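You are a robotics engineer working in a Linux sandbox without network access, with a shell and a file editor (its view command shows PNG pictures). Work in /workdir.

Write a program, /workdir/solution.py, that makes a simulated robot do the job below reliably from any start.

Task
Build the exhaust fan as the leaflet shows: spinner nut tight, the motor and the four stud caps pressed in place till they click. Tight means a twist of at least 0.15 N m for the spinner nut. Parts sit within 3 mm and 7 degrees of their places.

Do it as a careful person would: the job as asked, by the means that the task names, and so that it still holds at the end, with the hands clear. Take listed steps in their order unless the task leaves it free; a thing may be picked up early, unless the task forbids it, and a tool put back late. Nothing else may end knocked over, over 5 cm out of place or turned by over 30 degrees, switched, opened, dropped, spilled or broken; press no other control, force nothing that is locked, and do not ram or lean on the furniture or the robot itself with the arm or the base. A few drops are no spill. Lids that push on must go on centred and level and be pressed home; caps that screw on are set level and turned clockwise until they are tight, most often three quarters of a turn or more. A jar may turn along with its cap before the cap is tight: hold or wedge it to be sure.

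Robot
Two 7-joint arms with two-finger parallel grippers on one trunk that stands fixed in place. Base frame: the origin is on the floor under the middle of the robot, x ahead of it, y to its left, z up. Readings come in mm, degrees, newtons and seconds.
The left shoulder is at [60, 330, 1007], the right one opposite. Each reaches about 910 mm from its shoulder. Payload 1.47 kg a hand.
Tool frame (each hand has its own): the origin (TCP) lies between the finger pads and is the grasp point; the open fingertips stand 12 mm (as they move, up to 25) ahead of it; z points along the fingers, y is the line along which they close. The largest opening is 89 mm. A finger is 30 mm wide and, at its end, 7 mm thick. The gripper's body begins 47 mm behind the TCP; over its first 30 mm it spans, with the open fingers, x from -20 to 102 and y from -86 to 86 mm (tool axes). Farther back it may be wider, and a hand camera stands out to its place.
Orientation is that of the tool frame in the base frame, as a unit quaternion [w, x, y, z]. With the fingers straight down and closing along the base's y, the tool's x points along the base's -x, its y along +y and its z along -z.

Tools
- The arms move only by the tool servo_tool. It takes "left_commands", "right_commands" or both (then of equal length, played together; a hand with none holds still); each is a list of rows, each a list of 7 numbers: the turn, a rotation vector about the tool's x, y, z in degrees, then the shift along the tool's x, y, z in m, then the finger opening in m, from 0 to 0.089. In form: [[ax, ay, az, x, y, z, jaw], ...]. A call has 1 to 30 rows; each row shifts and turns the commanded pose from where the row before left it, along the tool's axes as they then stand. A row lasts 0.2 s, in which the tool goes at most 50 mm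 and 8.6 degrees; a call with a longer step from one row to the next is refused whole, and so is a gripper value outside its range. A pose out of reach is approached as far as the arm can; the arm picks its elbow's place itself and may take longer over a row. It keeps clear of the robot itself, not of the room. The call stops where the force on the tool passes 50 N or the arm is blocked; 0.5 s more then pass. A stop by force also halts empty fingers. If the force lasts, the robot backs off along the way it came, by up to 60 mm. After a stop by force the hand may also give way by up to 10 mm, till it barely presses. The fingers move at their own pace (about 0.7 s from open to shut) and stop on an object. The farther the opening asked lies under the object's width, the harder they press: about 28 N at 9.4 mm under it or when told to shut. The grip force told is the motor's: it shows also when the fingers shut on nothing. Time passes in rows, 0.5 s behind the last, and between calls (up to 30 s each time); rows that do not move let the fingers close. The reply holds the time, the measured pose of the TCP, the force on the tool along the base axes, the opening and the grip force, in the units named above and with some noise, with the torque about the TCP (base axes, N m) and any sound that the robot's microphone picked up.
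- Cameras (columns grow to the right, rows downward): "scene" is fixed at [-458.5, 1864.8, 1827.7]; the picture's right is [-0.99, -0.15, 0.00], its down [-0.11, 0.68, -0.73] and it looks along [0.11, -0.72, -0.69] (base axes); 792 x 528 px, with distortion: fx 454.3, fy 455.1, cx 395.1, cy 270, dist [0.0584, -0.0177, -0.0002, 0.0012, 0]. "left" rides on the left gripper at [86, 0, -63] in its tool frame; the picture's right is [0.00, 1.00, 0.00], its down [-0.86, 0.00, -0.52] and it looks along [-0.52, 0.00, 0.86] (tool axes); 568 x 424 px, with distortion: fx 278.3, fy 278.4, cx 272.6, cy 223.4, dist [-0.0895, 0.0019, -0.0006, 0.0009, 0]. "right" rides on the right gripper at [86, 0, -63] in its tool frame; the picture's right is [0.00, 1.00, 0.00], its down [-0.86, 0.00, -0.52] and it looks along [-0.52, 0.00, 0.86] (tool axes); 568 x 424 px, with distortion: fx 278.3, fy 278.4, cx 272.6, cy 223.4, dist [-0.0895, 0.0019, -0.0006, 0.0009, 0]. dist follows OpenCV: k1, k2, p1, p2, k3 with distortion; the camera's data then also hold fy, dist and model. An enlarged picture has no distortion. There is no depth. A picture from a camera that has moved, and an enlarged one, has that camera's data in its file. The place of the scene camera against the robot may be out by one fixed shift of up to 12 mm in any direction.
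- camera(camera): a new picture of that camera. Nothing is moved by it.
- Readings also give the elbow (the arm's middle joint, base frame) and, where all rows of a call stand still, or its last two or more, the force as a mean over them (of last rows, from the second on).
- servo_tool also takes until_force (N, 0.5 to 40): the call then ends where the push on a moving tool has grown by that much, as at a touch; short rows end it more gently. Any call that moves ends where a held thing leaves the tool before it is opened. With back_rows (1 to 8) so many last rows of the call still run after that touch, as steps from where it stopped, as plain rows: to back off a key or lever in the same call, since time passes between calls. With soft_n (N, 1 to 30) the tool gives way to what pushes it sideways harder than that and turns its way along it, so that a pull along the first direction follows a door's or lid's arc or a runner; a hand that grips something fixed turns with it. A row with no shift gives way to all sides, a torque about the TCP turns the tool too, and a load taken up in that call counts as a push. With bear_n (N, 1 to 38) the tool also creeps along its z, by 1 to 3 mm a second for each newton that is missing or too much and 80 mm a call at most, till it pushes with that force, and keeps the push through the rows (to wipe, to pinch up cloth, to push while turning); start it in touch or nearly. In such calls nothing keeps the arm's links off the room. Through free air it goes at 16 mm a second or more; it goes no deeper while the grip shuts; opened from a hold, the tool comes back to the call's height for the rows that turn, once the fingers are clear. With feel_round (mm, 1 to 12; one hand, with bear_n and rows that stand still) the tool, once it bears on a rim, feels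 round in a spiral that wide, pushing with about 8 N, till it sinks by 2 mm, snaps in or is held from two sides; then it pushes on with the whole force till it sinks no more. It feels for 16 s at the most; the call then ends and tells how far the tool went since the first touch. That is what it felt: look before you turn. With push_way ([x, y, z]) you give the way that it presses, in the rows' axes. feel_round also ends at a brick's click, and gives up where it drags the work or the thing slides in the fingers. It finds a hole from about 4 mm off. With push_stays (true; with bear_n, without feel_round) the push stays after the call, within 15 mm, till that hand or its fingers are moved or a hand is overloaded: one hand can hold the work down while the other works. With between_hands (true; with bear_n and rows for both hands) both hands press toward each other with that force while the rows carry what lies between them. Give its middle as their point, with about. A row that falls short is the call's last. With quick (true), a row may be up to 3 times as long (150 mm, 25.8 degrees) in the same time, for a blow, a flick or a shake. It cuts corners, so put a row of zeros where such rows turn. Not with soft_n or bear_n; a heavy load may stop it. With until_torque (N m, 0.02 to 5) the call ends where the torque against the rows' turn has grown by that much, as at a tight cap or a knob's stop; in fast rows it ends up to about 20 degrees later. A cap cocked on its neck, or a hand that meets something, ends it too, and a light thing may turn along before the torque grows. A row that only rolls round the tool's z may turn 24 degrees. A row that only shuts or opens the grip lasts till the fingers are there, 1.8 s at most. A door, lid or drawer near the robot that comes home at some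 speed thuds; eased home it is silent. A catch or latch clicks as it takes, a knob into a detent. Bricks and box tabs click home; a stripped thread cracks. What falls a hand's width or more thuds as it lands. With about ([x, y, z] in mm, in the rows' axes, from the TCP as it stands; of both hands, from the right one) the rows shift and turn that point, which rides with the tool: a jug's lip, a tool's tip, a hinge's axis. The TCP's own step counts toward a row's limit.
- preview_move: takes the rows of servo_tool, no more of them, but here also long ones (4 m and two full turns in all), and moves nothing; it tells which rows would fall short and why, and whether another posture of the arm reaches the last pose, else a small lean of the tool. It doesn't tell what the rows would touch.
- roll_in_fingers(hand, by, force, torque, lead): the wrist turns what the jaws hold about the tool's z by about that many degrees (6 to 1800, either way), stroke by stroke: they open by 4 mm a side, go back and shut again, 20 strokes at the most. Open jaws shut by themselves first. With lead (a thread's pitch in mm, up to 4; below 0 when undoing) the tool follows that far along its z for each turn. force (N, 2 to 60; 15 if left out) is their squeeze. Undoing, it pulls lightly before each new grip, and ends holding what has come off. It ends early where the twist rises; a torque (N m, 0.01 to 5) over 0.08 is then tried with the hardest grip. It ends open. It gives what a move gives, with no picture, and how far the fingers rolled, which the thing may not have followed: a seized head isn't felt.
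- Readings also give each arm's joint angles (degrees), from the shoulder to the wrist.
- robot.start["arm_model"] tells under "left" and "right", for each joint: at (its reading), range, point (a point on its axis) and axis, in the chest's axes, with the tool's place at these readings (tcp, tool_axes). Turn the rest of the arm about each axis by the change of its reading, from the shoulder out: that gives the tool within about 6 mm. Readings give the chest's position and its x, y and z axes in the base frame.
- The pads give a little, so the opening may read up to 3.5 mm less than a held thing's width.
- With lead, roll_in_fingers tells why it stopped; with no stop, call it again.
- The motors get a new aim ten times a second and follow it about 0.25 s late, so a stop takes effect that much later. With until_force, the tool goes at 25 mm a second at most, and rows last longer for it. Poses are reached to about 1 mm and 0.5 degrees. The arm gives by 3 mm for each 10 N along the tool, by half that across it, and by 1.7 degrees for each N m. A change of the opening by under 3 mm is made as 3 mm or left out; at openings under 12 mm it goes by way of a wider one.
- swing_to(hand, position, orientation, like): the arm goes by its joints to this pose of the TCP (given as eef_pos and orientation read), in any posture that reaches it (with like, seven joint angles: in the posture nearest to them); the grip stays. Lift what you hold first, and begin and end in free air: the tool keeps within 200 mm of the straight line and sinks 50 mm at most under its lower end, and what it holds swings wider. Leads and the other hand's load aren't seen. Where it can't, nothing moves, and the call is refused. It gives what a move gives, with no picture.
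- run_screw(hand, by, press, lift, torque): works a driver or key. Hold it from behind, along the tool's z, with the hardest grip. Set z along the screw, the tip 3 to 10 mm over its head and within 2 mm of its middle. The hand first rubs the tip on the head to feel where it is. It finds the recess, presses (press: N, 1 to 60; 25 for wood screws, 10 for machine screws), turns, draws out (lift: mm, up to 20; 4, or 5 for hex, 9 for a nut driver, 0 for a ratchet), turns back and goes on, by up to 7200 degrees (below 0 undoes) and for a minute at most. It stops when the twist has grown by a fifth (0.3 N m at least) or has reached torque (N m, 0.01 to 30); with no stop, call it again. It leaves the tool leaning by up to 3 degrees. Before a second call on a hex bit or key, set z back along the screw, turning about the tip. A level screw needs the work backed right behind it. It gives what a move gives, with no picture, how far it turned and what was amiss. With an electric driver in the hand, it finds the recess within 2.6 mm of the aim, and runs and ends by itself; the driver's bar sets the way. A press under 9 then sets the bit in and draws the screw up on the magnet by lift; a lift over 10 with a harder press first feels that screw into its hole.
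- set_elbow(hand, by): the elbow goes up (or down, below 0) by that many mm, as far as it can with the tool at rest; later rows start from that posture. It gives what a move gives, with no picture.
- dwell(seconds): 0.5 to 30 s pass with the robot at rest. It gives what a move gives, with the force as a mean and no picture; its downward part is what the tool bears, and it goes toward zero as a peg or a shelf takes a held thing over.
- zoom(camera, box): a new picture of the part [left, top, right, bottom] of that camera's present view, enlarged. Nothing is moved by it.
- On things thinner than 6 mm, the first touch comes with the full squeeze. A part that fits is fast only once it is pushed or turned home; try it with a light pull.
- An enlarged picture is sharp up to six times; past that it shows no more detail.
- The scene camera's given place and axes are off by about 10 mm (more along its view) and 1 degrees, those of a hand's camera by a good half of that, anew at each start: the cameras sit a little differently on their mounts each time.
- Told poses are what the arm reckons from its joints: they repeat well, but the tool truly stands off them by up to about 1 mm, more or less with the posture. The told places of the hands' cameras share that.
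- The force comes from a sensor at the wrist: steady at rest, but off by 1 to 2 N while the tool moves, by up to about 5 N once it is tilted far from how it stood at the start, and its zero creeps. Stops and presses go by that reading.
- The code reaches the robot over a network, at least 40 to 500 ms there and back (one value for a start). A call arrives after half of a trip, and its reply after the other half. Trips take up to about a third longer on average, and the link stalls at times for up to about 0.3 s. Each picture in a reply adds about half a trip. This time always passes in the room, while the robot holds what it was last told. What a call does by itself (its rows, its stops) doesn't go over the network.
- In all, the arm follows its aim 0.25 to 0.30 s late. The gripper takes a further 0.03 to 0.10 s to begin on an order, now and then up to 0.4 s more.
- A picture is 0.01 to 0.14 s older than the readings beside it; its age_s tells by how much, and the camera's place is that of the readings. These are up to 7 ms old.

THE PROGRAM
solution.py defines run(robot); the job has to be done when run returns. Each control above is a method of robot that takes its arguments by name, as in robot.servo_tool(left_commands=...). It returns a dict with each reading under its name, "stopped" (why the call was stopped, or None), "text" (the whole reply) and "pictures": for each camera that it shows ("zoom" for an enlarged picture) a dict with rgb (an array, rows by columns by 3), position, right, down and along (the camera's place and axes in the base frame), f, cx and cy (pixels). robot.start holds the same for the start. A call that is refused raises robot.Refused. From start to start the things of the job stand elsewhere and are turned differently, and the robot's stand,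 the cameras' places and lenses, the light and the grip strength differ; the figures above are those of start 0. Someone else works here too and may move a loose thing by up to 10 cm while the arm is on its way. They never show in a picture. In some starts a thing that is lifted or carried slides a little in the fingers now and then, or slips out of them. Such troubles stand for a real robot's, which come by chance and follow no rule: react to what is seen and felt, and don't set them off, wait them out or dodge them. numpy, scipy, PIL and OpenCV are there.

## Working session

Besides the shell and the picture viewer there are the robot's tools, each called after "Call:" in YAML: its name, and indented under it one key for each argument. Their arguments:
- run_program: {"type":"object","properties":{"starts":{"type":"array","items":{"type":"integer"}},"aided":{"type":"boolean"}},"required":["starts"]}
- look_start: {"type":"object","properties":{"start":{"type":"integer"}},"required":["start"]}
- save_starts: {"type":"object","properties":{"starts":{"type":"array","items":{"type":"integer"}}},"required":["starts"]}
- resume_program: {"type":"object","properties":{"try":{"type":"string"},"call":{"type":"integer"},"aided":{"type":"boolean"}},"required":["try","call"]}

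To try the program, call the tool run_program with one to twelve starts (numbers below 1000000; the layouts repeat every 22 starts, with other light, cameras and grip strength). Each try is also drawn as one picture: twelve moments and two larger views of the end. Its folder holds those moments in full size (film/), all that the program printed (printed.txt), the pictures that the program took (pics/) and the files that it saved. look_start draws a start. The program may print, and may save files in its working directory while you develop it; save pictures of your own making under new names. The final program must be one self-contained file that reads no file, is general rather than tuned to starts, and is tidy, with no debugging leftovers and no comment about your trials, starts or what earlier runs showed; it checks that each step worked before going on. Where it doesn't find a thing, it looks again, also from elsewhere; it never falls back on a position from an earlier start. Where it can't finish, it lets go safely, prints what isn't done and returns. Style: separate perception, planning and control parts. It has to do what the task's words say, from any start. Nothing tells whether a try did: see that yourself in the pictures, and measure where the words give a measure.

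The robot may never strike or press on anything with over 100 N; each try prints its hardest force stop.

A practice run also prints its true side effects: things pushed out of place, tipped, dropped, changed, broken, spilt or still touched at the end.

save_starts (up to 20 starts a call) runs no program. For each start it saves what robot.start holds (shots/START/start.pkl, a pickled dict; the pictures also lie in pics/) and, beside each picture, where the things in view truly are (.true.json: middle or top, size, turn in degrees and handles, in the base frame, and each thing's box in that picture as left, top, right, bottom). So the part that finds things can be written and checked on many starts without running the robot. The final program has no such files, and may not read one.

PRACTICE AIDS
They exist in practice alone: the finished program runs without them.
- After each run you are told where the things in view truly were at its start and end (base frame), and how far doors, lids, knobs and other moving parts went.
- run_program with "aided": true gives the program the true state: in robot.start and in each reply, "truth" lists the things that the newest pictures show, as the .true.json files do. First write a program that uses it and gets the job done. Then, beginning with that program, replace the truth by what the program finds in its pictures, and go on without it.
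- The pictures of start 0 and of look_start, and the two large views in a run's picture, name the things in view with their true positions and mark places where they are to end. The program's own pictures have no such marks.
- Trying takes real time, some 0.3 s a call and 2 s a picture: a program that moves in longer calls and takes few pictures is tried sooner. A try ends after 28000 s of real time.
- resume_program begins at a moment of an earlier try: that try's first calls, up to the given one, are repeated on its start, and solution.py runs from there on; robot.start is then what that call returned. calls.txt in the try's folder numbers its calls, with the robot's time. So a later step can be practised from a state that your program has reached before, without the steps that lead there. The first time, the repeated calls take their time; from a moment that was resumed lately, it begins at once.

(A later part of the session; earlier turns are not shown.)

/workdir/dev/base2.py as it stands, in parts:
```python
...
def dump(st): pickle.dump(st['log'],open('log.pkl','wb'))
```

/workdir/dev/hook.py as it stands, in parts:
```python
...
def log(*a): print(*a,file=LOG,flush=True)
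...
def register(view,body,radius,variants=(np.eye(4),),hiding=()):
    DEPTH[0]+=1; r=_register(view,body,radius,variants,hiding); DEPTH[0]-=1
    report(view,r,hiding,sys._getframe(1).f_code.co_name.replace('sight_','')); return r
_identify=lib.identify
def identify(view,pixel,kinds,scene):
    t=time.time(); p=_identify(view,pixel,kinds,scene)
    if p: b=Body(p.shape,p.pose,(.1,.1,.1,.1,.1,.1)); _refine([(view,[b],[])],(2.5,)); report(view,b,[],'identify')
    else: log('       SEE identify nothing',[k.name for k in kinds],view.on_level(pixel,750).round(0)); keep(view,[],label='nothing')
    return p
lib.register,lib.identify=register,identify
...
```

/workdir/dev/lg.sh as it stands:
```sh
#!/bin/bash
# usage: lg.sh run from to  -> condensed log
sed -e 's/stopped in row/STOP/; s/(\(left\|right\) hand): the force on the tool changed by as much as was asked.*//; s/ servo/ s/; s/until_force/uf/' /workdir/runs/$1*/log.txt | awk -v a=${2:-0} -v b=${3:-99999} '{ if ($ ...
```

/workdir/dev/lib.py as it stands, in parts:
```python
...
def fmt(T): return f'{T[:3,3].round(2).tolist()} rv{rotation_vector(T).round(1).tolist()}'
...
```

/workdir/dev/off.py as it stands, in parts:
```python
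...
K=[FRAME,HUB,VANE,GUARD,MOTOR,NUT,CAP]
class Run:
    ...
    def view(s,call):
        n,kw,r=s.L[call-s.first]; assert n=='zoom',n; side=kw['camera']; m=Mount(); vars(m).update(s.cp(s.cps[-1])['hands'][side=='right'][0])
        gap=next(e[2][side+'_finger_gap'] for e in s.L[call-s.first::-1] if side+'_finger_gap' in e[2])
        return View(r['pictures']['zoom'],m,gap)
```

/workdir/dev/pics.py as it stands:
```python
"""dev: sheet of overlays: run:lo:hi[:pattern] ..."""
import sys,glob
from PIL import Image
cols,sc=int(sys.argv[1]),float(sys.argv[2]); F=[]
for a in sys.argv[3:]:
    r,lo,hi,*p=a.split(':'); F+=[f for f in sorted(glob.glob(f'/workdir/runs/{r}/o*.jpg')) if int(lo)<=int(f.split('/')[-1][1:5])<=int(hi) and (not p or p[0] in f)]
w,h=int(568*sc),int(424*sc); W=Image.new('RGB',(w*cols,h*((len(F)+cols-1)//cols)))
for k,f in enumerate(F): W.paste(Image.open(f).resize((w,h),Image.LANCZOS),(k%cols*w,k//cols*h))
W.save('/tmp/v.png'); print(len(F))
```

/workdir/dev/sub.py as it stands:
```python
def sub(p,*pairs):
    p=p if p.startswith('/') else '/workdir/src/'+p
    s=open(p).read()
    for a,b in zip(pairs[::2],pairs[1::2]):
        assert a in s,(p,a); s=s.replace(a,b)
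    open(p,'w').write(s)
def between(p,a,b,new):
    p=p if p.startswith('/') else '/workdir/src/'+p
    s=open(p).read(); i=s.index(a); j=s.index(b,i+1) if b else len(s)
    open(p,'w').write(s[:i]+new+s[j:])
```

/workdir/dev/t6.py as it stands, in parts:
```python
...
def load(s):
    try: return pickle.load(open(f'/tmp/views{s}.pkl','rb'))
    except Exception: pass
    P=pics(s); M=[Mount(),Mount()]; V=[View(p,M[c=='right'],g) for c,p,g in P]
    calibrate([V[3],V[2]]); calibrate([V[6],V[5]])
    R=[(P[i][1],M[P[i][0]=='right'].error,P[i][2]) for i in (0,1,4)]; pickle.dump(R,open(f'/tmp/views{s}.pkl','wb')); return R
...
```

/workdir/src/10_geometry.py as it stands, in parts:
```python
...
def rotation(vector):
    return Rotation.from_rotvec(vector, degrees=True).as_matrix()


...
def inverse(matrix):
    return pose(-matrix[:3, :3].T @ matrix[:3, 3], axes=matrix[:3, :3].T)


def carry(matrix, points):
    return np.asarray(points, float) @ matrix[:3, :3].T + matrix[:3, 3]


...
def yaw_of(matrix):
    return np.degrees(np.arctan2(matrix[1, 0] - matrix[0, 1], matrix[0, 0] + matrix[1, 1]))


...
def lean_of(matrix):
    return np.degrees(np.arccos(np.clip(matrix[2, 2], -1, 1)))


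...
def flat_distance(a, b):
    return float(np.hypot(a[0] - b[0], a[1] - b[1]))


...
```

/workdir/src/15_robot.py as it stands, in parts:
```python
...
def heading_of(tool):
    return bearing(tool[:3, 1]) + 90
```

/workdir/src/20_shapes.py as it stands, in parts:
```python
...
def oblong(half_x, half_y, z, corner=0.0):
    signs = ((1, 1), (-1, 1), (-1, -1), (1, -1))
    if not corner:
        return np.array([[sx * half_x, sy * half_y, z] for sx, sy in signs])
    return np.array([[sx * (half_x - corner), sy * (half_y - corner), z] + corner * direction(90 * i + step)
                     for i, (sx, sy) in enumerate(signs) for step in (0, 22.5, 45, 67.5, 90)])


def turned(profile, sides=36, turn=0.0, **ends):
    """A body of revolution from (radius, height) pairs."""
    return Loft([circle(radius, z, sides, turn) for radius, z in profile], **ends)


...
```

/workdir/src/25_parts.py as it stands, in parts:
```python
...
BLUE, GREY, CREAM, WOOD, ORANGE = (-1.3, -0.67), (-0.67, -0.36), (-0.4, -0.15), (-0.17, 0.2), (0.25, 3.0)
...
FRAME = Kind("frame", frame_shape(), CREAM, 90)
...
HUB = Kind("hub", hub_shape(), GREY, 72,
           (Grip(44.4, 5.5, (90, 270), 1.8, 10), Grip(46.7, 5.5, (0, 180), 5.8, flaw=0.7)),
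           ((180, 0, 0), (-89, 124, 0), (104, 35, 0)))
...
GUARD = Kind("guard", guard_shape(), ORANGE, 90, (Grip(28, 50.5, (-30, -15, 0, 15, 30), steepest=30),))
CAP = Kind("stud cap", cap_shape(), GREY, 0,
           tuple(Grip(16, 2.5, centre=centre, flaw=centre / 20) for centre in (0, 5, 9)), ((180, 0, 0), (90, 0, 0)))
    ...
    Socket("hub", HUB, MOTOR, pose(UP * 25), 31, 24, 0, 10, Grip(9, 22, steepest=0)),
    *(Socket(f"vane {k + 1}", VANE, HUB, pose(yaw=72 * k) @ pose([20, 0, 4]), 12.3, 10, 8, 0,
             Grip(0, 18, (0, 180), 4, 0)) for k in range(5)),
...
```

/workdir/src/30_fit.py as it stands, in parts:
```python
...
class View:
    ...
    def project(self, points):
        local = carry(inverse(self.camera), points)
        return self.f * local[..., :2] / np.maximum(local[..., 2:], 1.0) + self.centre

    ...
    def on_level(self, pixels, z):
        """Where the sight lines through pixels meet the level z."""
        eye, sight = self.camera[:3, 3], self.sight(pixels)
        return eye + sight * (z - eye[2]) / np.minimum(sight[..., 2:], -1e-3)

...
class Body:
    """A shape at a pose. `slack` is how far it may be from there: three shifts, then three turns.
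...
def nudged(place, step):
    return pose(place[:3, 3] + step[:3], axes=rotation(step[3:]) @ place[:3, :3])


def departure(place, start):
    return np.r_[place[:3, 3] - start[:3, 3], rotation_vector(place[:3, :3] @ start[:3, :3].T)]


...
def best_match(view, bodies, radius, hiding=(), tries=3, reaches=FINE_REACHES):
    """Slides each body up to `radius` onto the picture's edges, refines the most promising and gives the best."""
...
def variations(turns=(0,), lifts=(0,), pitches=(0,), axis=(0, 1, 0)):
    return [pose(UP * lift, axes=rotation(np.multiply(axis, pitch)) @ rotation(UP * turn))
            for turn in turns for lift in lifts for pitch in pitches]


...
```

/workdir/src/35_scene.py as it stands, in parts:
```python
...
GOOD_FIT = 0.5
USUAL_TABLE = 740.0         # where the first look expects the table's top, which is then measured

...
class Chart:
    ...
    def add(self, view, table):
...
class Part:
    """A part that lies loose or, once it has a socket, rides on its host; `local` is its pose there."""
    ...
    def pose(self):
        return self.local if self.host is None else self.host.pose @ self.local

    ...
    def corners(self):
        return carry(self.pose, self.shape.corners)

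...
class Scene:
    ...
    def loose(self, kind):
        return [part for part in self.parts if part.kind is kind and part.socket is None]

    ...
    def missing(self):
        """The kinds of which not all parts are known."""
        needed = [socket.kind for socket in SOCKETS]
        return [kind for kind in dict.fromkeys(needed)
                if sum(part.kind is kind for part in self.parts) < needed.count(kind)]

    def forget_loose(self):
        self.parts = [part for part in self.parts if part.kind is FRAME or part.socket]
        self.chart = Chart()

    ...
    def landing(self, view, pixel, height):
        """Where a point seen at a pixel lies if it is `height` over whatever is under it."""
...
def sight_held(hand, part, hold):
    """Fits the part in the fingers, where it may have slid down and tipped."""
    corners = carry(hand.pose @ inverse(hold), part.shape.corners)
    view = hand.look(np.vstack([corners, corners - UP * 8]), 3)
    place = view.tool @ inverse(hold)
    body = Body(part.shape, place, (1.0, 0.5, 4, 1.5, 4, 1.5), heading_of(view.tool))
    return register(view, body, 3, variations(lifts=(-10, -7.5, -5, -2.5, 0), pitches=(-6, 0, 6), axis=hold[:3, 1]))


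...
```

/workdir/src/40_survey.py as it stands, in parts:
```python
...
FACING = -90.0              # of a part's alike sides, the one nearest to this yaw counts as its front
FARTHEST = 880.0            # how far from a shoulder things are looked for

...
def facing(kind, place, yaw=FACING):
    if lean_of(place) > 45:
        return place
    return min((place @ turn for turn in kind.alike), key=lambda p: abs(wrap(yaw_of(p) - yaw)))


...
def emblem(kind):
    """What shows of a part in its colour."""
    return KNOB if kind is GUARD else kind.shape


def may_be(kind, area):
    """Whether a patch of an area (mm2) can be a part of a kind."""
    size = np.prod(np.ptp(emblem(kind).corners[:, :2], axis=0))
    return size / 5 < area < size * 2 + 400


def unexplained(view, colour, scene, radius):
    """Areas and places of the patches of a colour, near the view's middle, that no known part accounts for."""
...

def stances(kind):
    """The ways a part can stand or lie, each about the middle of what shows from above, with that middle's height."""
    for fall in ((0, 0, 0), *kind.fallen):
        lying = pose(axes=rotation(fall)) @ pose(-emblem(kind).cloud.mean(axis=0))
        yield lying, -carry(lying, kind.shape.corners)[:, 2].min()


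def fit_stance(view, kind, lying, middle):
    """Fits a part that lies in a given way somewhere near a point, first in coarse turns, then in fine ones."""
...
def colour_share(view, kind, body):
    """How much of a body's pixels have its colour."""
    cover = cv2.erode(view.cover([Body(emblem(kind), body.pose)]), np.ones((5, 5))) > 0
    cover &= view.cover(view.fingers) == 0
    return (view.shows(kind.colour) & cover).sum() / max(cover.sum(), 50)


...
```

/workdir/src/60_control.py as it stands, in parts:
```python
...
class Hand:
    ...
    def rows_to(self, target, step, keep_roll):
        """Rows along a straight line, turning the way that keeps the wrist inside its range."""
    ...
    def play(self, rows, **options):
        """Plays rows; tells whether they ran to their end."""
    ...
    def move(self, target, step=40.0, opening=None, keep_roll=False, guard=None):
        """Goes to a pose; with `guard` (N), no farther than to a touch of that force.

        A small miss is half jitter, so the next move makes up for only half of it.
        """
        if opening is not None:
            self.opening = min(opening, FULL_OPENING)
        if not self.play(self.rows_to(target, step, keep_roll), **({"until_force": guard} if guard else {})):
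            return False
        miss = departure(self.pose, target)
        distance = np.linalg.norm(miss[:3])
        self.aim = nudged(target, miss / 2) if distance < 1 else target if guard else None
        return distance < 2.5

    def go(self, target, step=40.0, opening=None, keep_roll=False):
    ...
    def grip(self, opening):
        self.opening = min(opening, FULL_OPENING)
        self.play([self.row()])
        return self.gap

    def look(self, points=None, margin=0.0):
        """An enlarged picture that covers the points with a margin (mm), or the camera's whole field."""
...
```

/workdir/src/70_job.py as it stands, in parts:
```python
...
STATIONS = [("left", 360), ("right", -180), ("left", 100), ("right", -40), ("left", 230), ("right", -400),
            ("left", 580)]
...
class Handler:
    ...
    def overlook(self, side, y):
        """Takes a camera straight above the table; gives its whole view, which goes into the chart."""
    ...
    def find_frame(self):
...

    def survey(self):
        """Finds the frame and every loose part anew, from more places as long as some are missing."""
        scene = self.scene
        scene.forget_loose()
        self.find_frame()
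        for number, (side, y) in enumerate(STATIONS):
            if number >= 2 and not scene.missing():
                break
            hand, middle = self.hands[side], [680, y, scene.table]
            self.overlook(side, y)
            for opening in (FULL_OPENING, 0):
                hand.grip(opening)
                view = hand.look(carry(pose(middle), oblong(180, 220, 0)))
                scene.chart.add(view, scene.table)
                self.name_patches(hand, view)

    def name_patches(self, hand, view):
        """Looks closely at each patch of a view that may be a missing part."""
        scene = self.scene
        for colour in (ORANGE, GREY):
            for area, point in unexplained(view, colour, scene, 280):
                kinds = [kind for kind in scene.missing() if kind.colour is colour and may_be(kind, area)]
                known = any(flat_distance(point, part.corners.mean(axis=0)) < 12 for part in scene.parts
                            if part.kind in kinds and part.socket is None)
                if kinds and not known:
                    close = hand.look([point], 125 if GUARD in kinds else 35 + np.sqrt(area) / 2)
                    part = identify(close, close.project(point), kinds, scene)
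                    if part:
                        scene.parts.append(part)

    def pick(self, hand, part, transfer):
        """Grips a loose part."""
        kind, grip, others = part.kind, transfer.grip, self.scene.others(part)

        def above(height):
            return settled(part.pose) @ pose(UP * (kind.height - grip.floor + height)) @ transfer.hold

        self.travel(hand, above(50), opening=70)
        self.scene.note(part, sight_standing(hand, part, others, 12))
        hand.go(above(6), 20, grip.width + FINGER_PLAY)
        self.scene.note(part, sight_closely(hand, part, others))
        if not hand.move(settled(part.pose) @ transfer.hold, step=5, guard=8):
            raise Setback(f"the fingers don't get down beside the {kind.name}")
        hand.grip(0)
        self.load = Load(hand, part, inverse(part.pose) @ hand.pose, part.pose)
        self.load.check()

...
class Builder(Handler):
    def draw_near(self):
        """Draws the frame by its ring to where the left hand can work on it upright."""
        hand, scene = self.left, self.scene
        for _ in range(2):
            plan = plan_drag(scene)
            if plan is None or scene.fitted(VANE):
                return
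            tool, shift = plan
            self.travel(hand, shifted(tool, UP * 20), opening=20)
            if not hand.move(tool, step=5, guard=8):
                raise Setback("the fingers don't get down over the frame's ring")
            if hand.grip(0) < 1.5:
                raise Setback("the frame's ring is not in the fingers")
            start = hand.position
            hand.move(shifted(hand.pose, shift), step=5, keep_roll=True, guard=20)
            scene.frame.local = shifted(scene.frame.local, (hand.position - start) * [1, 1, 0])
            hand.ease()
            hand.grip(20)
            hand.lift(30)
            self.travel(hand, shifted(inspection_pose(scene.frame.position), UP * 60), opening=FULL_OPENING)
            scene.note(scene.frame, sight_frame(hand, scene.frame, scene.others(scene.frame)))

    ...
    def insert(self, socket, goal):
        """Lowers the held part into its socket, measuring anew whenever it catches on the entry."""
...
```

```bash
cd /workdir && python - <<'EOF'
import sys; sys.path.insert(0,'dev')
from sub import *
between('40_survey.py','def fit_stance','def colour_share','''def fit_stance(view, kind, lying, middle):
    """Fits a part that lies in a given way somewhere near a point, first in coarse turns, then in fine ones."""
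    period = 360 if 0 < lean_of(lying) < 180 else kind.symmetry or 1
    radius, step = 6 + np.ptp(emblem(kind).corners[:, 0]) / 5, min(12.0, 600 / np.ptp(kind.shape.corners[:, 0]))
    turns = np.arange(0, period, step)
    for tries in (1, 2):
        guesses = [Body(kind.shape, pose(middle, turn) @ lying, (15, 15, 3, 3, 3, 15)) for turn in turns]
        body = best_match(view, guesses, radius, tries=tries, reaches=WIDE_REACHES)
        if period == 1:
            break
        turns = yaw_of(body.pose @ inverse(lying)) + np.linspace(-0.75, 0.75, 13) * step
    return body


''')
EOF
cat > dev/evid.py <<'EOF'
"""dev: every (kind, stance) merit for stored identify calls, with the truth"""
from off import *
KN={'exhaust fan frame':FRAME,'blade hub':HUB,'orange fan vane':VANE,'wire guard':GUARD,'square motor':MOTOR,'spinner nut':NUT,'stud cap':CAP}
D=pickle.load(open(sys.argv[1],'rb')); R=None; out=[]
for d in D:
    if R is None or not R.dir.endswith(d['run']):
        R=Run(d['run']); st=d['run'].split('start')[1]
        T=list({(t['name'],*t['centre']):t for f in glob.glob(f'/workdir/shots/{st}/pics/*.true.json') for t in json.load(open(f))['things'] if t['name'] in KN}.values())
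    v=R.view(d['call']); S=Scene(); S.table=d['table']; S.chart.trays=d['trays']; S.parts=[Part(K[k],p) for k,p in d['parts'] if K[k] is FRAME]
    def dist(t):
        z=t['centre'][2]+(25 if t['name']=='wire guard' else 0); return flat_distance(v.on_level(d['pixel'],z),t['centre'])
    t=min(T,key=dist); truth=KN[t['name']].name if dist(t)<16 else None
    rows=[]
    for k in d['kinds']:
        for n,(lying,h) in enumerate(stances(K[k])):
            b=fit_stance(v,K[k],lying,S.landing(v,d['pixel'],h))
            rows.append((K[k].name,n,b.support,colour_share(v,K[k],b),departure(b.pose,b.prior),b.pose))
    out.append((d,truth,t,rows))
pickle.dump(out,open(sys.argv[1]+'.ev','wb'))
EOF
cd dev; (python evid.py /tmp/id_a.pkl > /tmp/a.txt 2>&1 &) ; time python evid.py /tmp/id_b.pkl; sleep 15; cat /tmp/a.txt; ls -la /tmp/*.ev
```

```text
-rw-r--r-- 1 agent agent 174053 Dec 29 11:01 /tmp/id_a.pkl.ev
-rw-r--r-- 1 agent agent 195119 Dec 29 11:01 /tmp/id_b.pkl.ev
real	5m27.544s
user	5m51.489s
sys	0m0.836s
```

```bash
cd /workdir/dev && cat > shid.py <<'EOF'
from off import *
D=sum([pickle.load(open(f,'rb')) for f in ('/tmp/id_a.pkl.ev','/tmp/id_b.pkl.ev')],[])
from collections import defaultdict
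G=defaultdict(list)
for d,truth,t,rows in D:
    for k,n,s,c,dep,P in rows:
        m=s*min(1,c/.85)**2
        G[(k,n,k==truth and n==0)].append((m,s,c,dep[2],truth,d['run'][4:],d['call']))
for key in sorted(G):
    v=sorted(G[key],key=lambda e:e[0] if key[2] else -e[0])
    print(key,len(v),' ; '.join('%.2f s%.2f c%.2f dz%.1f %s %s@%d'%(e[0],e[1],e[2],e[3],(e[4] or '-').split()[-1],e[5][5:],e[6]) for e in v[:4]), ('| dz range %.1f %.1f'%(min(e[3] for e in v),max(e[3] for e in v))) if key[2] else '')
EOF
python shid.py
```

```text
('guard', 0, False) 21 0.30 s0.30 c0.89 dz-0.0 vane 8@46 ; 0.29 s0.32 c0.81 dz0.7 vane 8@62 ; 0.29 s0.29 c0.85 dz-0.8 vane 8@59 ; 0.27 s0.27 c0.87 dz1.3 vane 8@43 
('guard', 0, True) 14 0.58 s0.58 c1.00 dz-0.5 guard 10@25 ; 0.86 s0.86 c1.00 dz-0.6 guard 2@25 ; 0.87 s0.87 c1.00 dz-0.4 guard 7@26 ; 0.88 s0.88 c1.00 dz-0.2 guard 4@26 | dz range -0.8 -0.1
('hub', 0, False) 43 0.34 s0.34 c0.98 dz0.7 motor 1@47 ; 0.32 s0.32 c0.88 dz0.0 motor 10@45 ; 0.32 s0.32 c0.98 dz0.2 motor 4@46 ; 0.32 s0.32 c0.88 dz-0.1 motor 9@51 
('hub', 0, True) 11 0.75 s0.75 c1.00 dz-1.0 hub 4@47 ; 0.76 s0.76 c1.00 dz0.7 hub 8@49 ; 0.76 s0.76 c1.00 dz-0.5 hub 9@52 ; 0.77 s0.77 c1.00 dz-0.0 hub 6@51 | dz range -2.0 0.7
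('hub', 1, False) 54 0.69 s0.69 c0.99 dz-7.5 hub 10@47 ; 0.65 s0.65 c0.99 dz-7.1 hub 2@46 ; 0.63 s0.63 c1.00 dz-6.3 hub 3@49 ; 0.60 s0.60 c0.98 dz-6.2 hub 5@46 
('hub', 2, False) 54 0.53 s0.55 c0.83 dz-0.5 hub 10@47 ; 0.52 s0.54 c0.83 dz-1.8 hub 2@46 ; 0.50 s0.50 c0.85 dz-0.9 hub 3@49 ; 0.50 s0.50 c0.86 dz-1.5 hub 1@48 
('hub', 3, False) 54 0.47 s0.48 c0.84 dz-1.9 motor 10@45 ; 0.43 s0.44 c0.84 dz-0.8 motor 1@47 ; 0.42 s0.42 c0.96 dz-1.6 hub 10@47 ; 0.42 s0.43 c0.83 dz-0.3 frame 8@26 
('motor', 0, False) 33 0.34 s0.49 c0.71 dz-0.1 frame 8@26 ; 0.24 s0.39 c0.67 dz2.3 frame 6@26 ; 0.23 s0.46 c0.60 dz0.3 - 1@27 ; 0.23 s0.42 c0.63 dz0.8 frame 4@34 
('motor', 0, True) 10 0.73 s0.73 c0.88 dz-0.6 motor 6@50 ; 0.73 s0.73 c0.91 dz-1.5 motor 7@56 ; 0.74 s0.74 c0.93 dz-1.5 motor 2@45 ; 0.76 s0.76 c0.91 dz-1.2 motor 9@51 | dz range -2.0 0.1
('motor', 1, False) 43 0.61 s0.67 c0.81 dz-1.4 frame 8@26 ; 0.46 s0.46 c0.85 dz0.5 motor 5@45 ; 0.42 s0.47 c0.80 dz0.2 frame 6@26 ; 0.40 s0.47 c0.79 dz-0.1 frame 6@38 
('motor', 2, False) 43 0.56 s0.76 c0.73 dz-4.8 frame 8@26 ; 0.49 s0.68 c0.72 dz4.6 motor 5@45 ; 0.46 s0.62 c0.73 dz6.1 motor 10@45 ; 0.44 s0.49 c0.80 dz1.1 motor 3@48 
('spinner nut', 0, False) 64 0.41 s0.41 c0.99 dz-4.8 motor 5@45 ; 0.41 s0.41 c1.00 dz-1.7 motor 6@50 ; 0.41 s0.41 c0.99 dz-3.9 motor 0@47 ; 0.40 s0.40 c0.99 dz-3.6 motor 2@45 
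('spinner nut', 0, True) 10 0.77 s0.77 c0.99 dz-0.8 nut 7@58 ; 0.78 s0.78 c0.99 dz-0.8 nut 2@47 ; 0.79 s0.79 c0.93 dz-0.6 nut 1@49 ; 0.80 s0.80 c0.99 dz-1.8 nut 5@48 | dz range -1.8 0.3
('spinner nut', 1, False) 74 0.98 s0.98 c0.99 dz-12.3 nut 0@49 ; 0.82 s0.82 c0.98 dz-11.9 nut 6@52 ; 0.80 s0.80 c0.93 dz-11.4 nut 1@49 ; 0.79 s0.79 c0.96 dz-12.2 nut 4@48 
('spinner nut', 2, False) 74 0.65 s0.65 c0.99 dz-0.2 motor 8@48 ; 0.59 s0.59 c0.96 dz-3.3 nut 10@48 ; 0.59 s0.59 c0.98 dz1.9 motor 6@50 ; 0.57 s0.57 c0.97 dz1.7 motor 4@46 
('stud cap', 0, False) 23 0.47 s0.47 c0.95 dz-0.3 - 7@29 ; 0.36 s0.61 c0.66 dz-1.3 - 7@32 ; 0.35 s0.56 c0.68 dz-0.9 - 8@27 ; 0.35 s0.36 c0.83 dz0.3 - 8@28 
('stud cap', 0, True) 40 0.58 s0.88 c0.69 dz-0.6 cap 8@33 ; 0.63 s0.91 c0.71 dz-0.6 cap 2@27 ; 0.63 s0.90 c0.71 dz-0.6 cap 4@28 ; 0.65 s0.89 c0.73 dz-0.7 cap 3@32 | dz range -0.9 0.5
('stud cap', 1, False) 63 0.92 s0.92 c0.86 dz-0.8 cap 9@34 ; 0.91 s0.91 c0.87 dz-1.4 cap 10@29 ; 0.89 s0.89 c0.87 dz-1.7 cap 4@30 ; 0.86 s0.86 c0.90 dz-1.5 cap 4@31 
('stud cap', 2, False) 63 0.79 s0.79 c0.90 dz-0.5 - 8@27 ; 0.70 s0.73 c0.83 dz0.5 - 8@31 ; 0.63 s0.63 c0.96 dz-1.7 - 7@29 ; 0.57 s0.57 c0.88 dz0.3 - 8@28 
('vane', 0, False) 11 0.63 s0.63 c0.85 dz1.3 guard 9@25 ; 0.62 s0.70 c0.80 dz0.1 guard 1@26 ; 0.59 s0.61 c0.84 dz0.8 guard 6@25 ; 0.59 s0.63 c0.82 dz-0.5 guard 4@26 
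('vane', 0, True) 53 0.85 s0.85 c0.97 dz-0.1 vane 6@49 ; 0.86 s0.86 c0.94 dz0.3 vane 2@42 ; 0.88 s0.88 c1.00 dz0.1 vane 6@46 ; 0.88 s0.88 c1.00 dz0.1 vane 4@45 | dz range -1.6 0.9
('vane', 1, False) 64 0.98 s0.98 c0.99 dz-2.9 vane 1@44 ; 0.88 s0.88 c0.91 dz-3.5 vane 9@46 ; 0.87 s0.87 c0.95 dz-3.5 vane 6@45 ; 0.87 s0.87 c0.88 dz-4.5 vane 4@42 
('vane', 2, False) 64 0.56 s0.70 c0.76 dz-0.3 guard 9@25 ; 0.54 s0.68 c0.76 dz-0.4 guard 10@25 ; 0.53 s0.68 c0.75 dz-0.5 guard 6@25 ; 0.52 s0.62 c0.78 dz-0.1 guard 8@25 
```

```bash
cd /workdir && W=170 dev/lg.sh 026_start9 126 131 all; python dev/pics.py 2 0.9 026_start10:25:25 026_start10:430:430; python - <<'EOF'
import sys; sys.path.insert(0,'dev')
from off import *
D=sum([pickle.load(open(f,'rb')) for f in ('/tmp/id_a.pkl.ev','/tmp/id_b.pkl.ev')],[])
for d,truth,t,rows in D:
    if d['run']=='026_start10' and d['call']==25:
        print(t['centre'],t['yaw'],[(r[0],r[1],round(r[2],2),fmt(r[5])) for r in rows])
EOF
```

```text
 126  194.2 r s 6  [779.2, -195.8, 841.5] h0.0 t10.1 F [-0.1, -0.4, -0.5] M [0.09, -0.04, 0.02] g 69.5 
       SEE standing hub 0.78 [782.09, -194.32, 742.72] yaw -90.0 lean 0.1 d [-0.4, 0.2, 0.5, 0.1, 0.0, -0.0]
 128  196.3 r s 3  [778.1, -194.8, 797.3] h0.0 t10.1 F [0.1, -0.3, -0.2] M [0.08, -0.02, 0.03] g 56.8 
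       SEE closely hub 0.78 [782.44, -193.95, 742.85] yaw -90.0 lean 0.1 d [0.4, 0.4, 0.1, 0.1, 0.0, -0.0]
 130  199.3 r s 5 {'uf': 8} [777.8, -193.9, 772.6] h0.0 t10.1 F [0.2, -0.5, -0.1] M [0.1, 0.01, 0.03] g 56.3 
SETBACK in pick the fingers don't get down beside the hub
SETBACK in complete the fingers don't get down beside the hub
 131  200.2 r s 1  [777.7, -194.4, 771.2] h0.0 t10.1 F [0.1, -0.3, -0.2] M [0.08, -0.01, 0.01] g 56.3 
1
[738.0, 331.0, 776.0] -93.0 [('vane', 0, np.float64(0.65), '[780.14, 324.98, 744.41] rv[-0.3, 2.2, 174.5]'), ('vane', 1, np.float64(0.69), '[731.81, 294.69, 747.86] rv[-22.8, 0.1, 62.3]'), ('vane', 2, np.float64(0.68), '[717.95, 311.14, 751.89] rv[92.8, 20.0, 53.1]'), ('guard', 0, np.float64(0.58), '[736.62, 331.13, 743.99] rv[-0.8, -0.1, 6.3]')]
```

View /tmp/v.png

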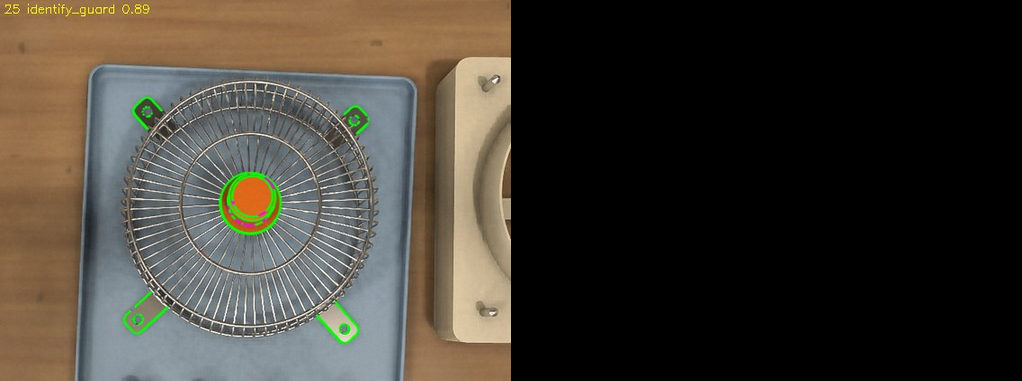

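```bash
cd /workdir && python - <<'EOF'
import sys; sys.path.insert(0,'dev')
from sub import *
between('40_survey.py','def stances','def colour_share','''def stances(kind, fallen):
    """The ways a part can stand, or else lie, each about the middle of what shows, with that middle's height."""
    for fall in ((0, 0, 0), *kind.fallen):
        lying = pose(axes=rotation(fall)) @ pose(-emblem(kind).cloud.mean(axis=0))
        if (lean_of(lying) > 45) == fallen:
            yield lying, -carry(lying, kind.shape.corners)[:, 2].min()


def fit_stance(view, kind, lying, middle):
    """Fits a part that lies in a given way somewhere near a point, first in coarse turns, then in fine ones."""
    period = 360 if 0 < lean_of(lying) < 180 else kind.symmetry or 1
    radius, step = 6 + np.ptp(emblem(kind).corners[:, 0]) / 5, 2.0 if kind is GUARD else 12.0
    turns = np.arange(0, period, step)
    for _ in range(1 if period == 1 else 2):
        guesses = [Body(kind.shape, pose(middle, turn) @ lying, (15, 15, 3, 3, 3, 15)) for turn in turns]
        body = best_match(view, guesses, radius, tries=2, reaches=WIDE_REACHES)
        turns = yaw_of(body.pose @ inverse(lying)) + np.linspace(-0.75, 0.75, 13) * step
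    return body


''')
between('40_survey.py','def identify',None,'''def identify(view, pixel, kinds, scene, fallen):
    """The merit and the part that fit best around a pixel; a part that would have to float or sink counts less."""
    best, found = SURE_FIT, None
    for kind in kinds:
        for lying, height in stances(kind, fallen):
            body = fit_stance(view, kind, lying, scene.landing(view, pixel, height))
            merit = body.support * min(1.0, colour_share(view, kind, body) / (0.7 if kind is CAP else 0.85)) ** 2
            merit /= 1 + (departure(body.pose, body.prior)[2] / 12) ** 2
            if merit > best:
                best, found = merit, Part(kind, facing(kind, body.pose))
    return best, found
''')
sub('40_survey.py','FARTHEST = 880.0 ','SURE_FIT = 0.62\nFARTHEST = 880.0 ')
between('70_job.py','    def survey(self):','    def pick(','''    def survey(self):
        """Finds the frame and every loose part anew, from more places as long as some are missing."""
        scene, riddles = self.scene, []
        scene.forget_loose()
        self.find_frame()
        for number, (side, y) in enumerate(STATIONS):
            if number >= 2 and not scene.missing():
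                return
            hand, middle = self.hands[side], [680, y, scene.table]
            self.overlook(side, y)
            for opening in (FULL_OPENING, 0):
                hand.grip(opening)
                view = hand.look(carry(pose(middle), oblong(180, 220, 0)))
                scene.chart.add(view, scene.table)
                riddles += self.name_patches(hand, view)
        name_fallen(riddles, scene)

    def name_patches(self, hand, view):
        """Looks closely at each patch of a view that may be a missing part; gives the looks at no standing part."""
        scene, riddles = self.scene, []
        for colour in (ORANGE, GREY):
            for area, point in unexplained(view, colour, scene, 280):
                kinds = [kind for kind in scene.missing() if kind.colour is colour and may_be(kind, area)]
                if kinds and not scene.knows(point, kinds):
                    close = hand.look([point], 125 if GUARD in kinds else 35 + np.sqrt(area) / 2)
                    _, part = identify(close, close.project(point), kinds, scene, False)
                    if part:
                        scene.parts.append(part)
                    else:
                        riddles.append((close, point, kinds))
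        return riddles

''')
open('/workdir/src/40_survey.py','a').write('''

def name_fallen(riddles, scene):
    """Takes the missing parts to be those that, fallen over, best explain the looks at no standing part."""
    answers = [identify(view, view.project(point), [kind for kind in kinds if kind in scene.missing()], scene, True)
               for view, point, kinds in riddles if not scene.knows(point, kinds)]
    for _, part in sorted(answers, key=lambda answer: -answer[0]):
        if part and part.kind in scene.missing() and not scene.knows(part.corners.mean(axis=0), [part.kind]):
            scene.parts.append(part)
''')
sub('35_scene.py','''    def forget_loose(self):''','''    def knows(self, point, kinds):
        """Whether a loose part of one of the kinds is known to lie at a point."""
        return any(flat_distance(point, part.corners.mean(axis=0)) < 12 for kind in kinds for part in self.loose(kind))

    def forget_loose(self):''')
sub('35_scene.py','''    body = Body(part.shape, place, (1.0, 0.5, 4, 1.5, 4, 1.5), heading_of(view.tool))
    return register(view, body, 3, variations(lifts=(-10, -7.5, -5, -2.5, 0), pitches=(-6, 0, 6), axis=hold[:3, 1]))
''','''    body = Body(part.shape, place, (1.0, 0.5, 4, 1.5, 4, 4 if part.kind in SPINNING else 1.5), heading_of(view.tool))
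    body = register(view, body, 3, variations(lifts=(-10, -7.5, -5, -2.5, 0), pitches=(-6, 0, 6), axis=hold[:3, 1]))
    return register(view, body, 1, variations(np.arange(-15, 16, 1.5))) if part.kind in SPINNING else body
''','''"""Fits the part in the fingers, where it may have slid down and tipped."""''','''"""Fits the part in the fingers, where it may have slid down, tipped and turned."""''',
'''USUAL_TABLE =''','''SPINNING = (HUB, GUARD)     # parts that can turn about their axis in the fingers, where that shows
USUAL_TABLE =''')
sub('25_parts.py','12.3, 10, 8, 0,','12.3, 8.8, 8, 0,')
sub('60_control.py','''        if not self.play(self.rows_to(target, step, keep_roll), **({"until_force": guard} if guard else {})):
            return False
        miss = departure(self.pose, target)
        distance = np.linalg.norm(miss[:3])
        self.aim = nudged(target, miss / 2) if distance < 1 else target if guard else None
        return distance < 2.5
''','''        for _ in range(2):
            if not self.play(self.rows_to(target, step, keep_roll), **({"until_force": guard} if guard else {})):
                break
            miss = departure(self.pose, target)
            distance = np.linalg.norm(miss[:3])
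            self.aim = nudged(target, miss / 2) if distance < 1 else target if guard else None
            if distance < 2.5:
                return True
        return False
''')
sub('/workdir/dev/hook.py','''def identify(view,pixel,kinds,scene):
    t=time.time(); p=_identify(view,pixel,kinds,scene)
''','''def identify(view,pixel,kinds,scene,fallen):
    t=time.time(); m,p=_identify(view,pixel,kinds,scene,fallen)
    if p: log('       MERIT %.2f'%m,'fallen'*fallen)
''','''label='nothing')
    return p''','''label='nothing')
    return m,p''')
EOF
grep -h INSERT runs/02[56]*/log.txt | grep vane | awk '{print $4,$10}' | sort | uniq -c | tr '\n' ';'
cat > dev/evid.py <<'EOF'
"""dev: identify on stored calls, against the truth"""
from off import *
D=pickle.load(open(sys.argv[1]+'.ev','rb')); R=None; from collections import defaultdict; G=defaultdict(list)
for d,truth,t,rows in D:
    if R is None or not R.dir.endswith(d['run']): R=Run(d['run'])
    v=R.view(d['call']); S=Scene(); S.table=d['table']; S.chart.trays=d['trays']; S.parts=[Part(K[k],p) for k,p in d['parts'] if K[k] is FRAME]
    m,p=identify(v,d['pixel'],[K[k] for k in d['kinds']],S,False)
    G[(truth,p and p.kind.name)].append((round(m,2),d['run'][9:],d['call'],p and round(lean_of(p.pose))))
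for k,v in G.items(): print(k,len(v),[(float(a),b,c,e) for a,b,c,e in sorted(v)[:3]],'max lean',max(e[3] or 0 for e in v))
EOF
cd dev; (python evid.py /tmp/id_a.pkl > /tmp/a.txt 2>&1 &) ; time python evid.py /tmp/id_b.pkl; sleep 15; cat /tmp/a.txt
```

```text
      1 MISS 10.5;      2 MISS 10.8;      1 MISS 10.9;      2 in 7.2;      1 in 7.3;      2 in 7.5;      5 in 7.6;      4 in 7.7;      4 in 7.8;      4 in 7.9;      7 in 8.0;      4 in 8.1;      3 in 8.2;      4 in 8.3;      1 in 8.4;      1 in 8.5;      1 in 8.6;      2 in 8.9;      1 in 9.0;      1 in 9.2;      1 in 9.4;      1 in 9.7;      1 in 9.9;('guard', 'guard') 8 [(0.87, '7', 26, 0), (0.88, '5', 25, 0), (0.9, '6', 25, 0)] max lean 0
(None, None) 40 [(0.62, '5', 26, None), (0.62, '5', 33, None), (0.62, '5', 47, None)] max lean 0
('stud cap', 'stud cap') 16 [(0.85, '8', 33, 1), (0.86, '6', 31, 0), (0.86, '6', 33, 0)] max lean 1
('vane', 'vane') 23 [(0.85, '6', 49, 2), (0.88, '5', 42, 2), (0.88, '6', 46, 2)] max lean 3
('motor', 'motor') 4 [(0.72, '7', 56, 0), (0.73, '6', 50, 0), (0.75, '9', 51, 0)] max lean 1
('hub', 'hub') 5 [(0.76, '8', 49, 0), (0.76, '9', 52, 0), (0.77, '6', 51, 0)] max lean 0
('spinner nut', 'spinner nut') 4 [(0.77, '7', 58, 0), (0.78, '5', 48, 0), (0.81, '9', 53, 0)] max lean 0
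('frame', None) 3 [(0.62, '6', 26, None), (0.62, '6', 38, None), (0.62, '8', 26, None)] max lean 0
('vane', None) 9 [(0.62, '7', 55, None), (0.62, '7', 61, None), (0.62, '7', 78, None)] max lean 0
('motor', None) 1 [(0.62, '8', 48, None)] max lean 0
('guard', 'guard') 6 [(0.86, '2', 25, 0), (0.87, '0', 25, 0), (0.88, '3', 26, 0)] max lean 0
(None, None) 16 [(0.62, '0', 26, None), (0.62, '0', 33, None), (0.62, '0', 34, None)] max lean 0
('stud cap', 'stud cap') 24 [(0.86, '2', 30, 0), (0.86, '3', 31, 0), (0.87, '0', 30, 0)] max lean 1
('vane', 'vane') 30 [(0.86, '2', 42, 3), (0.88, '4', 45, 3), (0.89, '0', 42, 2)] max lean 3
('motor', 'motor') 6 [(0.73, '2', 45, 0), (0.75, '3', 48, 0), (0.75, '4', 46, 0)] max lean 1
('hub', 'hub') 6 [(0.74, '4', 47, 0), (0.78, '3', 49, 0), (0.8, '0', 48, 0)] max lean 1
('spinner nut', 'spinner nut') 6 [(0.77, '2', 47, 0), (0.79, '1', 49, 0), (0.8, '3', 50, 0)] max lean 0
('frame', None) 2 [(0.62, '4', 27, None), (0.62, '4', 34, None)] max lean 0
real	2m41.021s
user	3m4.465s
sys	0m1.016s
```

```bash
cd /workdir && grep -h -B1 -A1 -E "INSERT vane . (in|MISS) .* up (8\.[6-9]|9\.|10\.)" runs/02[56]*/log.txt | sed -e 's/stopped in row/STOP/; s/(\(left\|right\) hand): the force on the tool changed by as much as was asked.*//; s/ servo/ s/; s/until_force/uf/' | cut -c1-140 | grep -v "^--"
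```

```text
 157  228.0 l s 3 {'uf': 6} [704.2, 72.9, 820.0] h-87.5 t2.5 F [-0.2, 0.3, 3.6] M [0.06, 0.03, -0.02] g 10.3 
INSERT vane 1 MISS ahead -0.13 left 0.09 up 10.8 heading -88
 158  229.5 l s 3  [703.7, 72.7, 843.7] h-87.7 t2.4 F [0.0, -0.4, -0.1] M [0.04, 0.02, -0.01] g 10.3 
 209  350.4 l s 3 {'uf': 6} [710.8, 101.1, 816.4] h-14.6 t2.2 F [0.9, 0.0, 2.7] M [0.02, 0.07, 0.01] g 10.4 
INSERT vane 2 in ahead 0.02 left -0.01 up 9.2 heading -15
 210  351.6 l s 1  [710.8, 101.1, 816.4] h-14.6 t2.1 F [0.6, 0.1, 2.2] M [-0.01, 0.08, 0.02] g 10.4 
 251  428.6 l s 3 {'uf': 6} [708.0, 113.4, 818.2] h55.3 t0.6 F [-0.1, -0.1, -0.1] M [0.02, 0.0, 0.01] g 10.4 
INSERT vane 3 in ahead 0.07 left -0.16 up 8.6 heading 55
 252  430.0 l s 1  [708.0, 113.4, 818.1] h55.3 t0.6 F [0.0, 0.0, 0.1] M [0.01, 0.01, 0.01] g 22.8 
 277  427.3 l s 3 {'uf': 6} [698.1, 59.4, 816.4] h-20.3 t2.3 F [-0.3, 0.3, 1.1] M [0.03, 0.03, 0.0] g 10.4 
INSERT vane 2 in ahead 0.28 left 0.09 up 8.9 heading -20
 278  428.4 l s 1  [698.1, 59.6, 815.9] h-20.3 t2.3 F [0.0, 0.4, 1.6] M [0.05, 0.01, 0.0] g 22.3 
 370  576.5 l s 3 {'uf': 6} [683.9, 71.0, 820.2] h-57.4 t1.3 F [-1.6, 1.3, 2.7] M [0.06, 0.04, 0.0] g 10.4 
INSERT vane 4 in ahead 0.18 left 0.81 up 9.9 heading -57
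 371  577.4 l s 1  [684.2, 70.9, 820.5] h-57.4 t1.3 F [-1.1, 0.5, 0.9] M [0.02, -0.01, 0.0] g 10.4 
 424  656.9 l s 3 {'uf': 6} [679.4, 60.3, 819.9] h12.7 t0.9 F [-2.5, 0.4, 4.1] M [-0.09, 0.12, 0.0] g 10.4 
INSERT vane 5 in ahead 0.51 left -0.37 up 9.7 heading 13
 425  657.9 l s 1  [679.5, 60.4, 820.0] h12.7 t1.0 F [-1.8, -0.2, 1.7] M [-0.1, 0.05, 0.01] g 10.4 
 173  274.0 l s 3 {'uf': 6} [686.4, 63.3, 819.6] h264.7 t1.1 F [-1.5, 1.0, 5.1] M [0.04, 0.05, -0.01] g 10.5 
INSERT vane 1 MISS ahead 0.90 left 0.55 up 10.9 heading 265
 174  275.4 l s 3  [686.3, 61.9, 843.0] h264.7 t1.0 F [0.4, -0.2, 0.2] M [0.04, 0.06, 0.0] g 10.5 
 224  354.9 l s 3 {'uf': 6} [697.0, 66.7, 821.1] h-20.9 t1.6 F [-1.2, 0.5, 3.3] M [0.07, 0.07, -0.01] g 10.5 
INSERT vane 2 MISS ahead 0.10 left 0.00 up 10.5 heading -21
 225  356.4 l s 3  [697.4, 66.6, 845.2] h-20.9 t1.7 F [0.1, -0.4, 0.0] M [0.07, 0.02, -0.01] g 10.5 
 345  528.2 l s 3 {'uf': 6} [714.1, 182.7, 816.5] h15.9 t1.5 F [0.0, 0.6, 0.5] M [-0.09, -0.05, 0.0] g 10.5 
INSERT vane 5 in ahead -0.63 left -0.35 up 8.9 heading 16
 346  529.2 l s 1  [714.0, 182.7, 816.5] h15.9 t1.5 F [-0.2, 0.5, 2.4] M [-0.06, -0.08, 0.0] g 10.5 
 280  440.3 l s 3 {'uf': 6} [699.2, 68.4, 818.9] h-16.7 t0.5 F [-1.4, 0.1, 2.3] M [0.11, 0.08, 0.02] g 10.3 
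INSERT vane 2 MISS ahead 0.29 left -0.62 up 10.8 heading -17
 281  442.4 l s 3  [699.2, 66.8, 842.9] h-16.7 t0.5 F [0.3, -0.3, -0.3] M [0.05, 0.05, 0.01] g 10.3 
 290  453.4 l s 3 {'uf': 6} [699.0, 69.6, 816.2] h-17.1 t0.6 F [0.5, -0.5, 0.7] M [0.11, 0.06, 0.0] g 10.3 STOP 3 
INSERT vane 2 in ahead -0.01 left 0.63 up 9.0 heading -17
 291  454.6 l s 1  [698.2, 68.7, 816.1] h-17.2 t0.6 F [0.5, -0.5, -0.2] M [0.07, 0.08, 0.01] g 22.8 
 371  540.8 l s 3 {'uf': 6} [704.0, 143.6, 819.2] h-54.3 t0.5 F [-1.5, 1.5, 2.5] M [0.05, 0.05, 0.0] g 10.3 
INSERT vane 4 in ahead -0.02 left 0.76 up 9.4 heading -54
 372  541.7 l s 1  [703.9, 143.5, 819.0] h-54.3 t0.4 F [-0.1, 0.1, -0.3] M [-0.01, -0.01, 0.0] g 10.3 
```

```bash
cd /workdir && W=150 dev/lg.sh 026_start10 412 431 all; python dev/pics.py 3 0.9 026_start10:415:431
```

```text
 412  641.1 l s 3  [545.0, -15.5, 790.3] h1.4 t21.2 F [-0.1, 0.1, 0.1] M [-0.02, 0.0, 0.0] g 22.3 
       SEE closely vane 0.95 [544.47, 0.27, 743.19] yaw 179.2 lean 21.1 d [-0.0, -0.1, -0.0, 0.0, -0.1, -0.2]
 414  642.9 l s 3 {'uf': 8} [547.3, -11.6, 778.9] h0.8 t20.9 F [0.1, 0.2, 0.1] M [-0.04, 0.03, 0.0] g 22.3 
 415  644.0 l s 1  [547.1, -11.8, 778.7] h0.8 t20.9 F [0.0, 0.3, 0.3] M [-0.07, 0.01, -0.01] g 10.4 
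 416  646.4 l s 8  [546.6, -11.9, 855.9] h0.8 t20.9 F [-0.1, 0.4, -0.2] M [-0.05, 0.0, -0.02] g 10.4 
 417  648.8 l s 7  [670.2, 97.4, 855.9] h12.4 t0.6 F [0.2, 0.5, 0.0] M [-0.07, 0.05, 0.0] g 10.4 
 418  649.9 l s 2  [670.5, 97.0, 844.0] h12.4 t0.3 F [0.1, 0.3, 0.1] M [-0.06, 0.02, 0.0] g 10.4 
       SEE held vane 0.78 [659.98, 96.52, 807.26] yaw -167.7 lean 0.7 d [-0.4, 0.0, 0.1, 0.4, 0.4, -0.2]
       SEE fit_host hub 0.91 [687.83, 63.96, 769.04] yaw -95.4 lean 1.3 d [-0.2, 0.3, -0.4, -0.4, 1.2, -1.0]
 421  652.8 l s 4  [678.4, 61.1, 834.2] h12.7 t1.1 F [0.0, 0.3, 0.1] M [-0.05, 0.01, -0.01] g 10.4 
 422  653.9 l s 2  [678.8, 59.8, 830.5] h12.9 t0.6 F [-0.1, 0.2, 0.2] M [-0.03, 0.0, 0.0] g 10.4 
 423  655.3 l s 3 {'uf': 6} [679.5, 61.5, 825.2] h12.7 t1.1 F [-0.1, 0.1, 0.3] M [-0.02, 0.0, -0.01] g 10.4 
 424  656.9 l s 3 {'uf': 6} [679.4, 60.3, 819.9] h12.7 t0.9 F [-2.5, 0.4, 4.1] M [-0.09, 0.12, 0.0] g 10.4 
INSERT vane 5 in ahead 0.51 left -0.37 up 9.7 heading 13
 425  657.9 l s 1  [679.5, 60.4, 820.0] h12.7 t1.0 F [-1.8, -0.2, 1.7] M [-0.1, 0.05, 0.01] g 10.4 
 426  659.0 l s 1  [679.9, 61.1, 819.5] h12.7 t1.0 F [-0.3, 0.0, 0.2] M [-0.01, -0.02, 0.0] g 22.9 
 427  660.2 l s 2  [680.3, 62.0, 839.1] h12.6 t1.0 F [-0.1, 0.4, -0.2] M [-0.05, 0.0, -0.01] g 22.9 
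 428  662.0 l s 1  [680.6, 61.7, 862.9] h12.9 t1.0 F [-0.3, 0.1, 0.2] M [-0.03, -0.02, 0.0] g 22.9 
 429  663.8 l s 5  [671.8, 57.4, 863.2] h-24.1 t0.1 F [0.0, 0.1, 0.4] M [-0.02, 0.02, -0.01] g 88.4 
 430  664.8 l s 1  [670.9, 57.6, 856.3] h-24.0 t0.1 F [-0.2, 0.2, 0.3] M [-0.03, -0.02, 0.0] g 88.4 
       SEE fit_host frame 0.92 [688.07, 63.92, 740.55] yaw -91.0 lean 0.3 d [0.2, -0.0, 0.1, -0.0, -0.3, -0.0]
       SEE fit_host hub 0.86 [688.39, 63.84, 769.22] yaw -94.9 lean 0.2 d [0.3, -0.1, -0.3, -0.0, -0.2, -0.0]
       SEE fit_seated vane 0.29 [669.59, 61.43, 782.92] yaw -165.7 lean 1.9 d [0.7, 2.1, 9.4, -1.3, 1.4, 1.2]
SETBACK in inspect the vane is not seen in its place
SETBACK in complete the vane is not seen in its place
5
```

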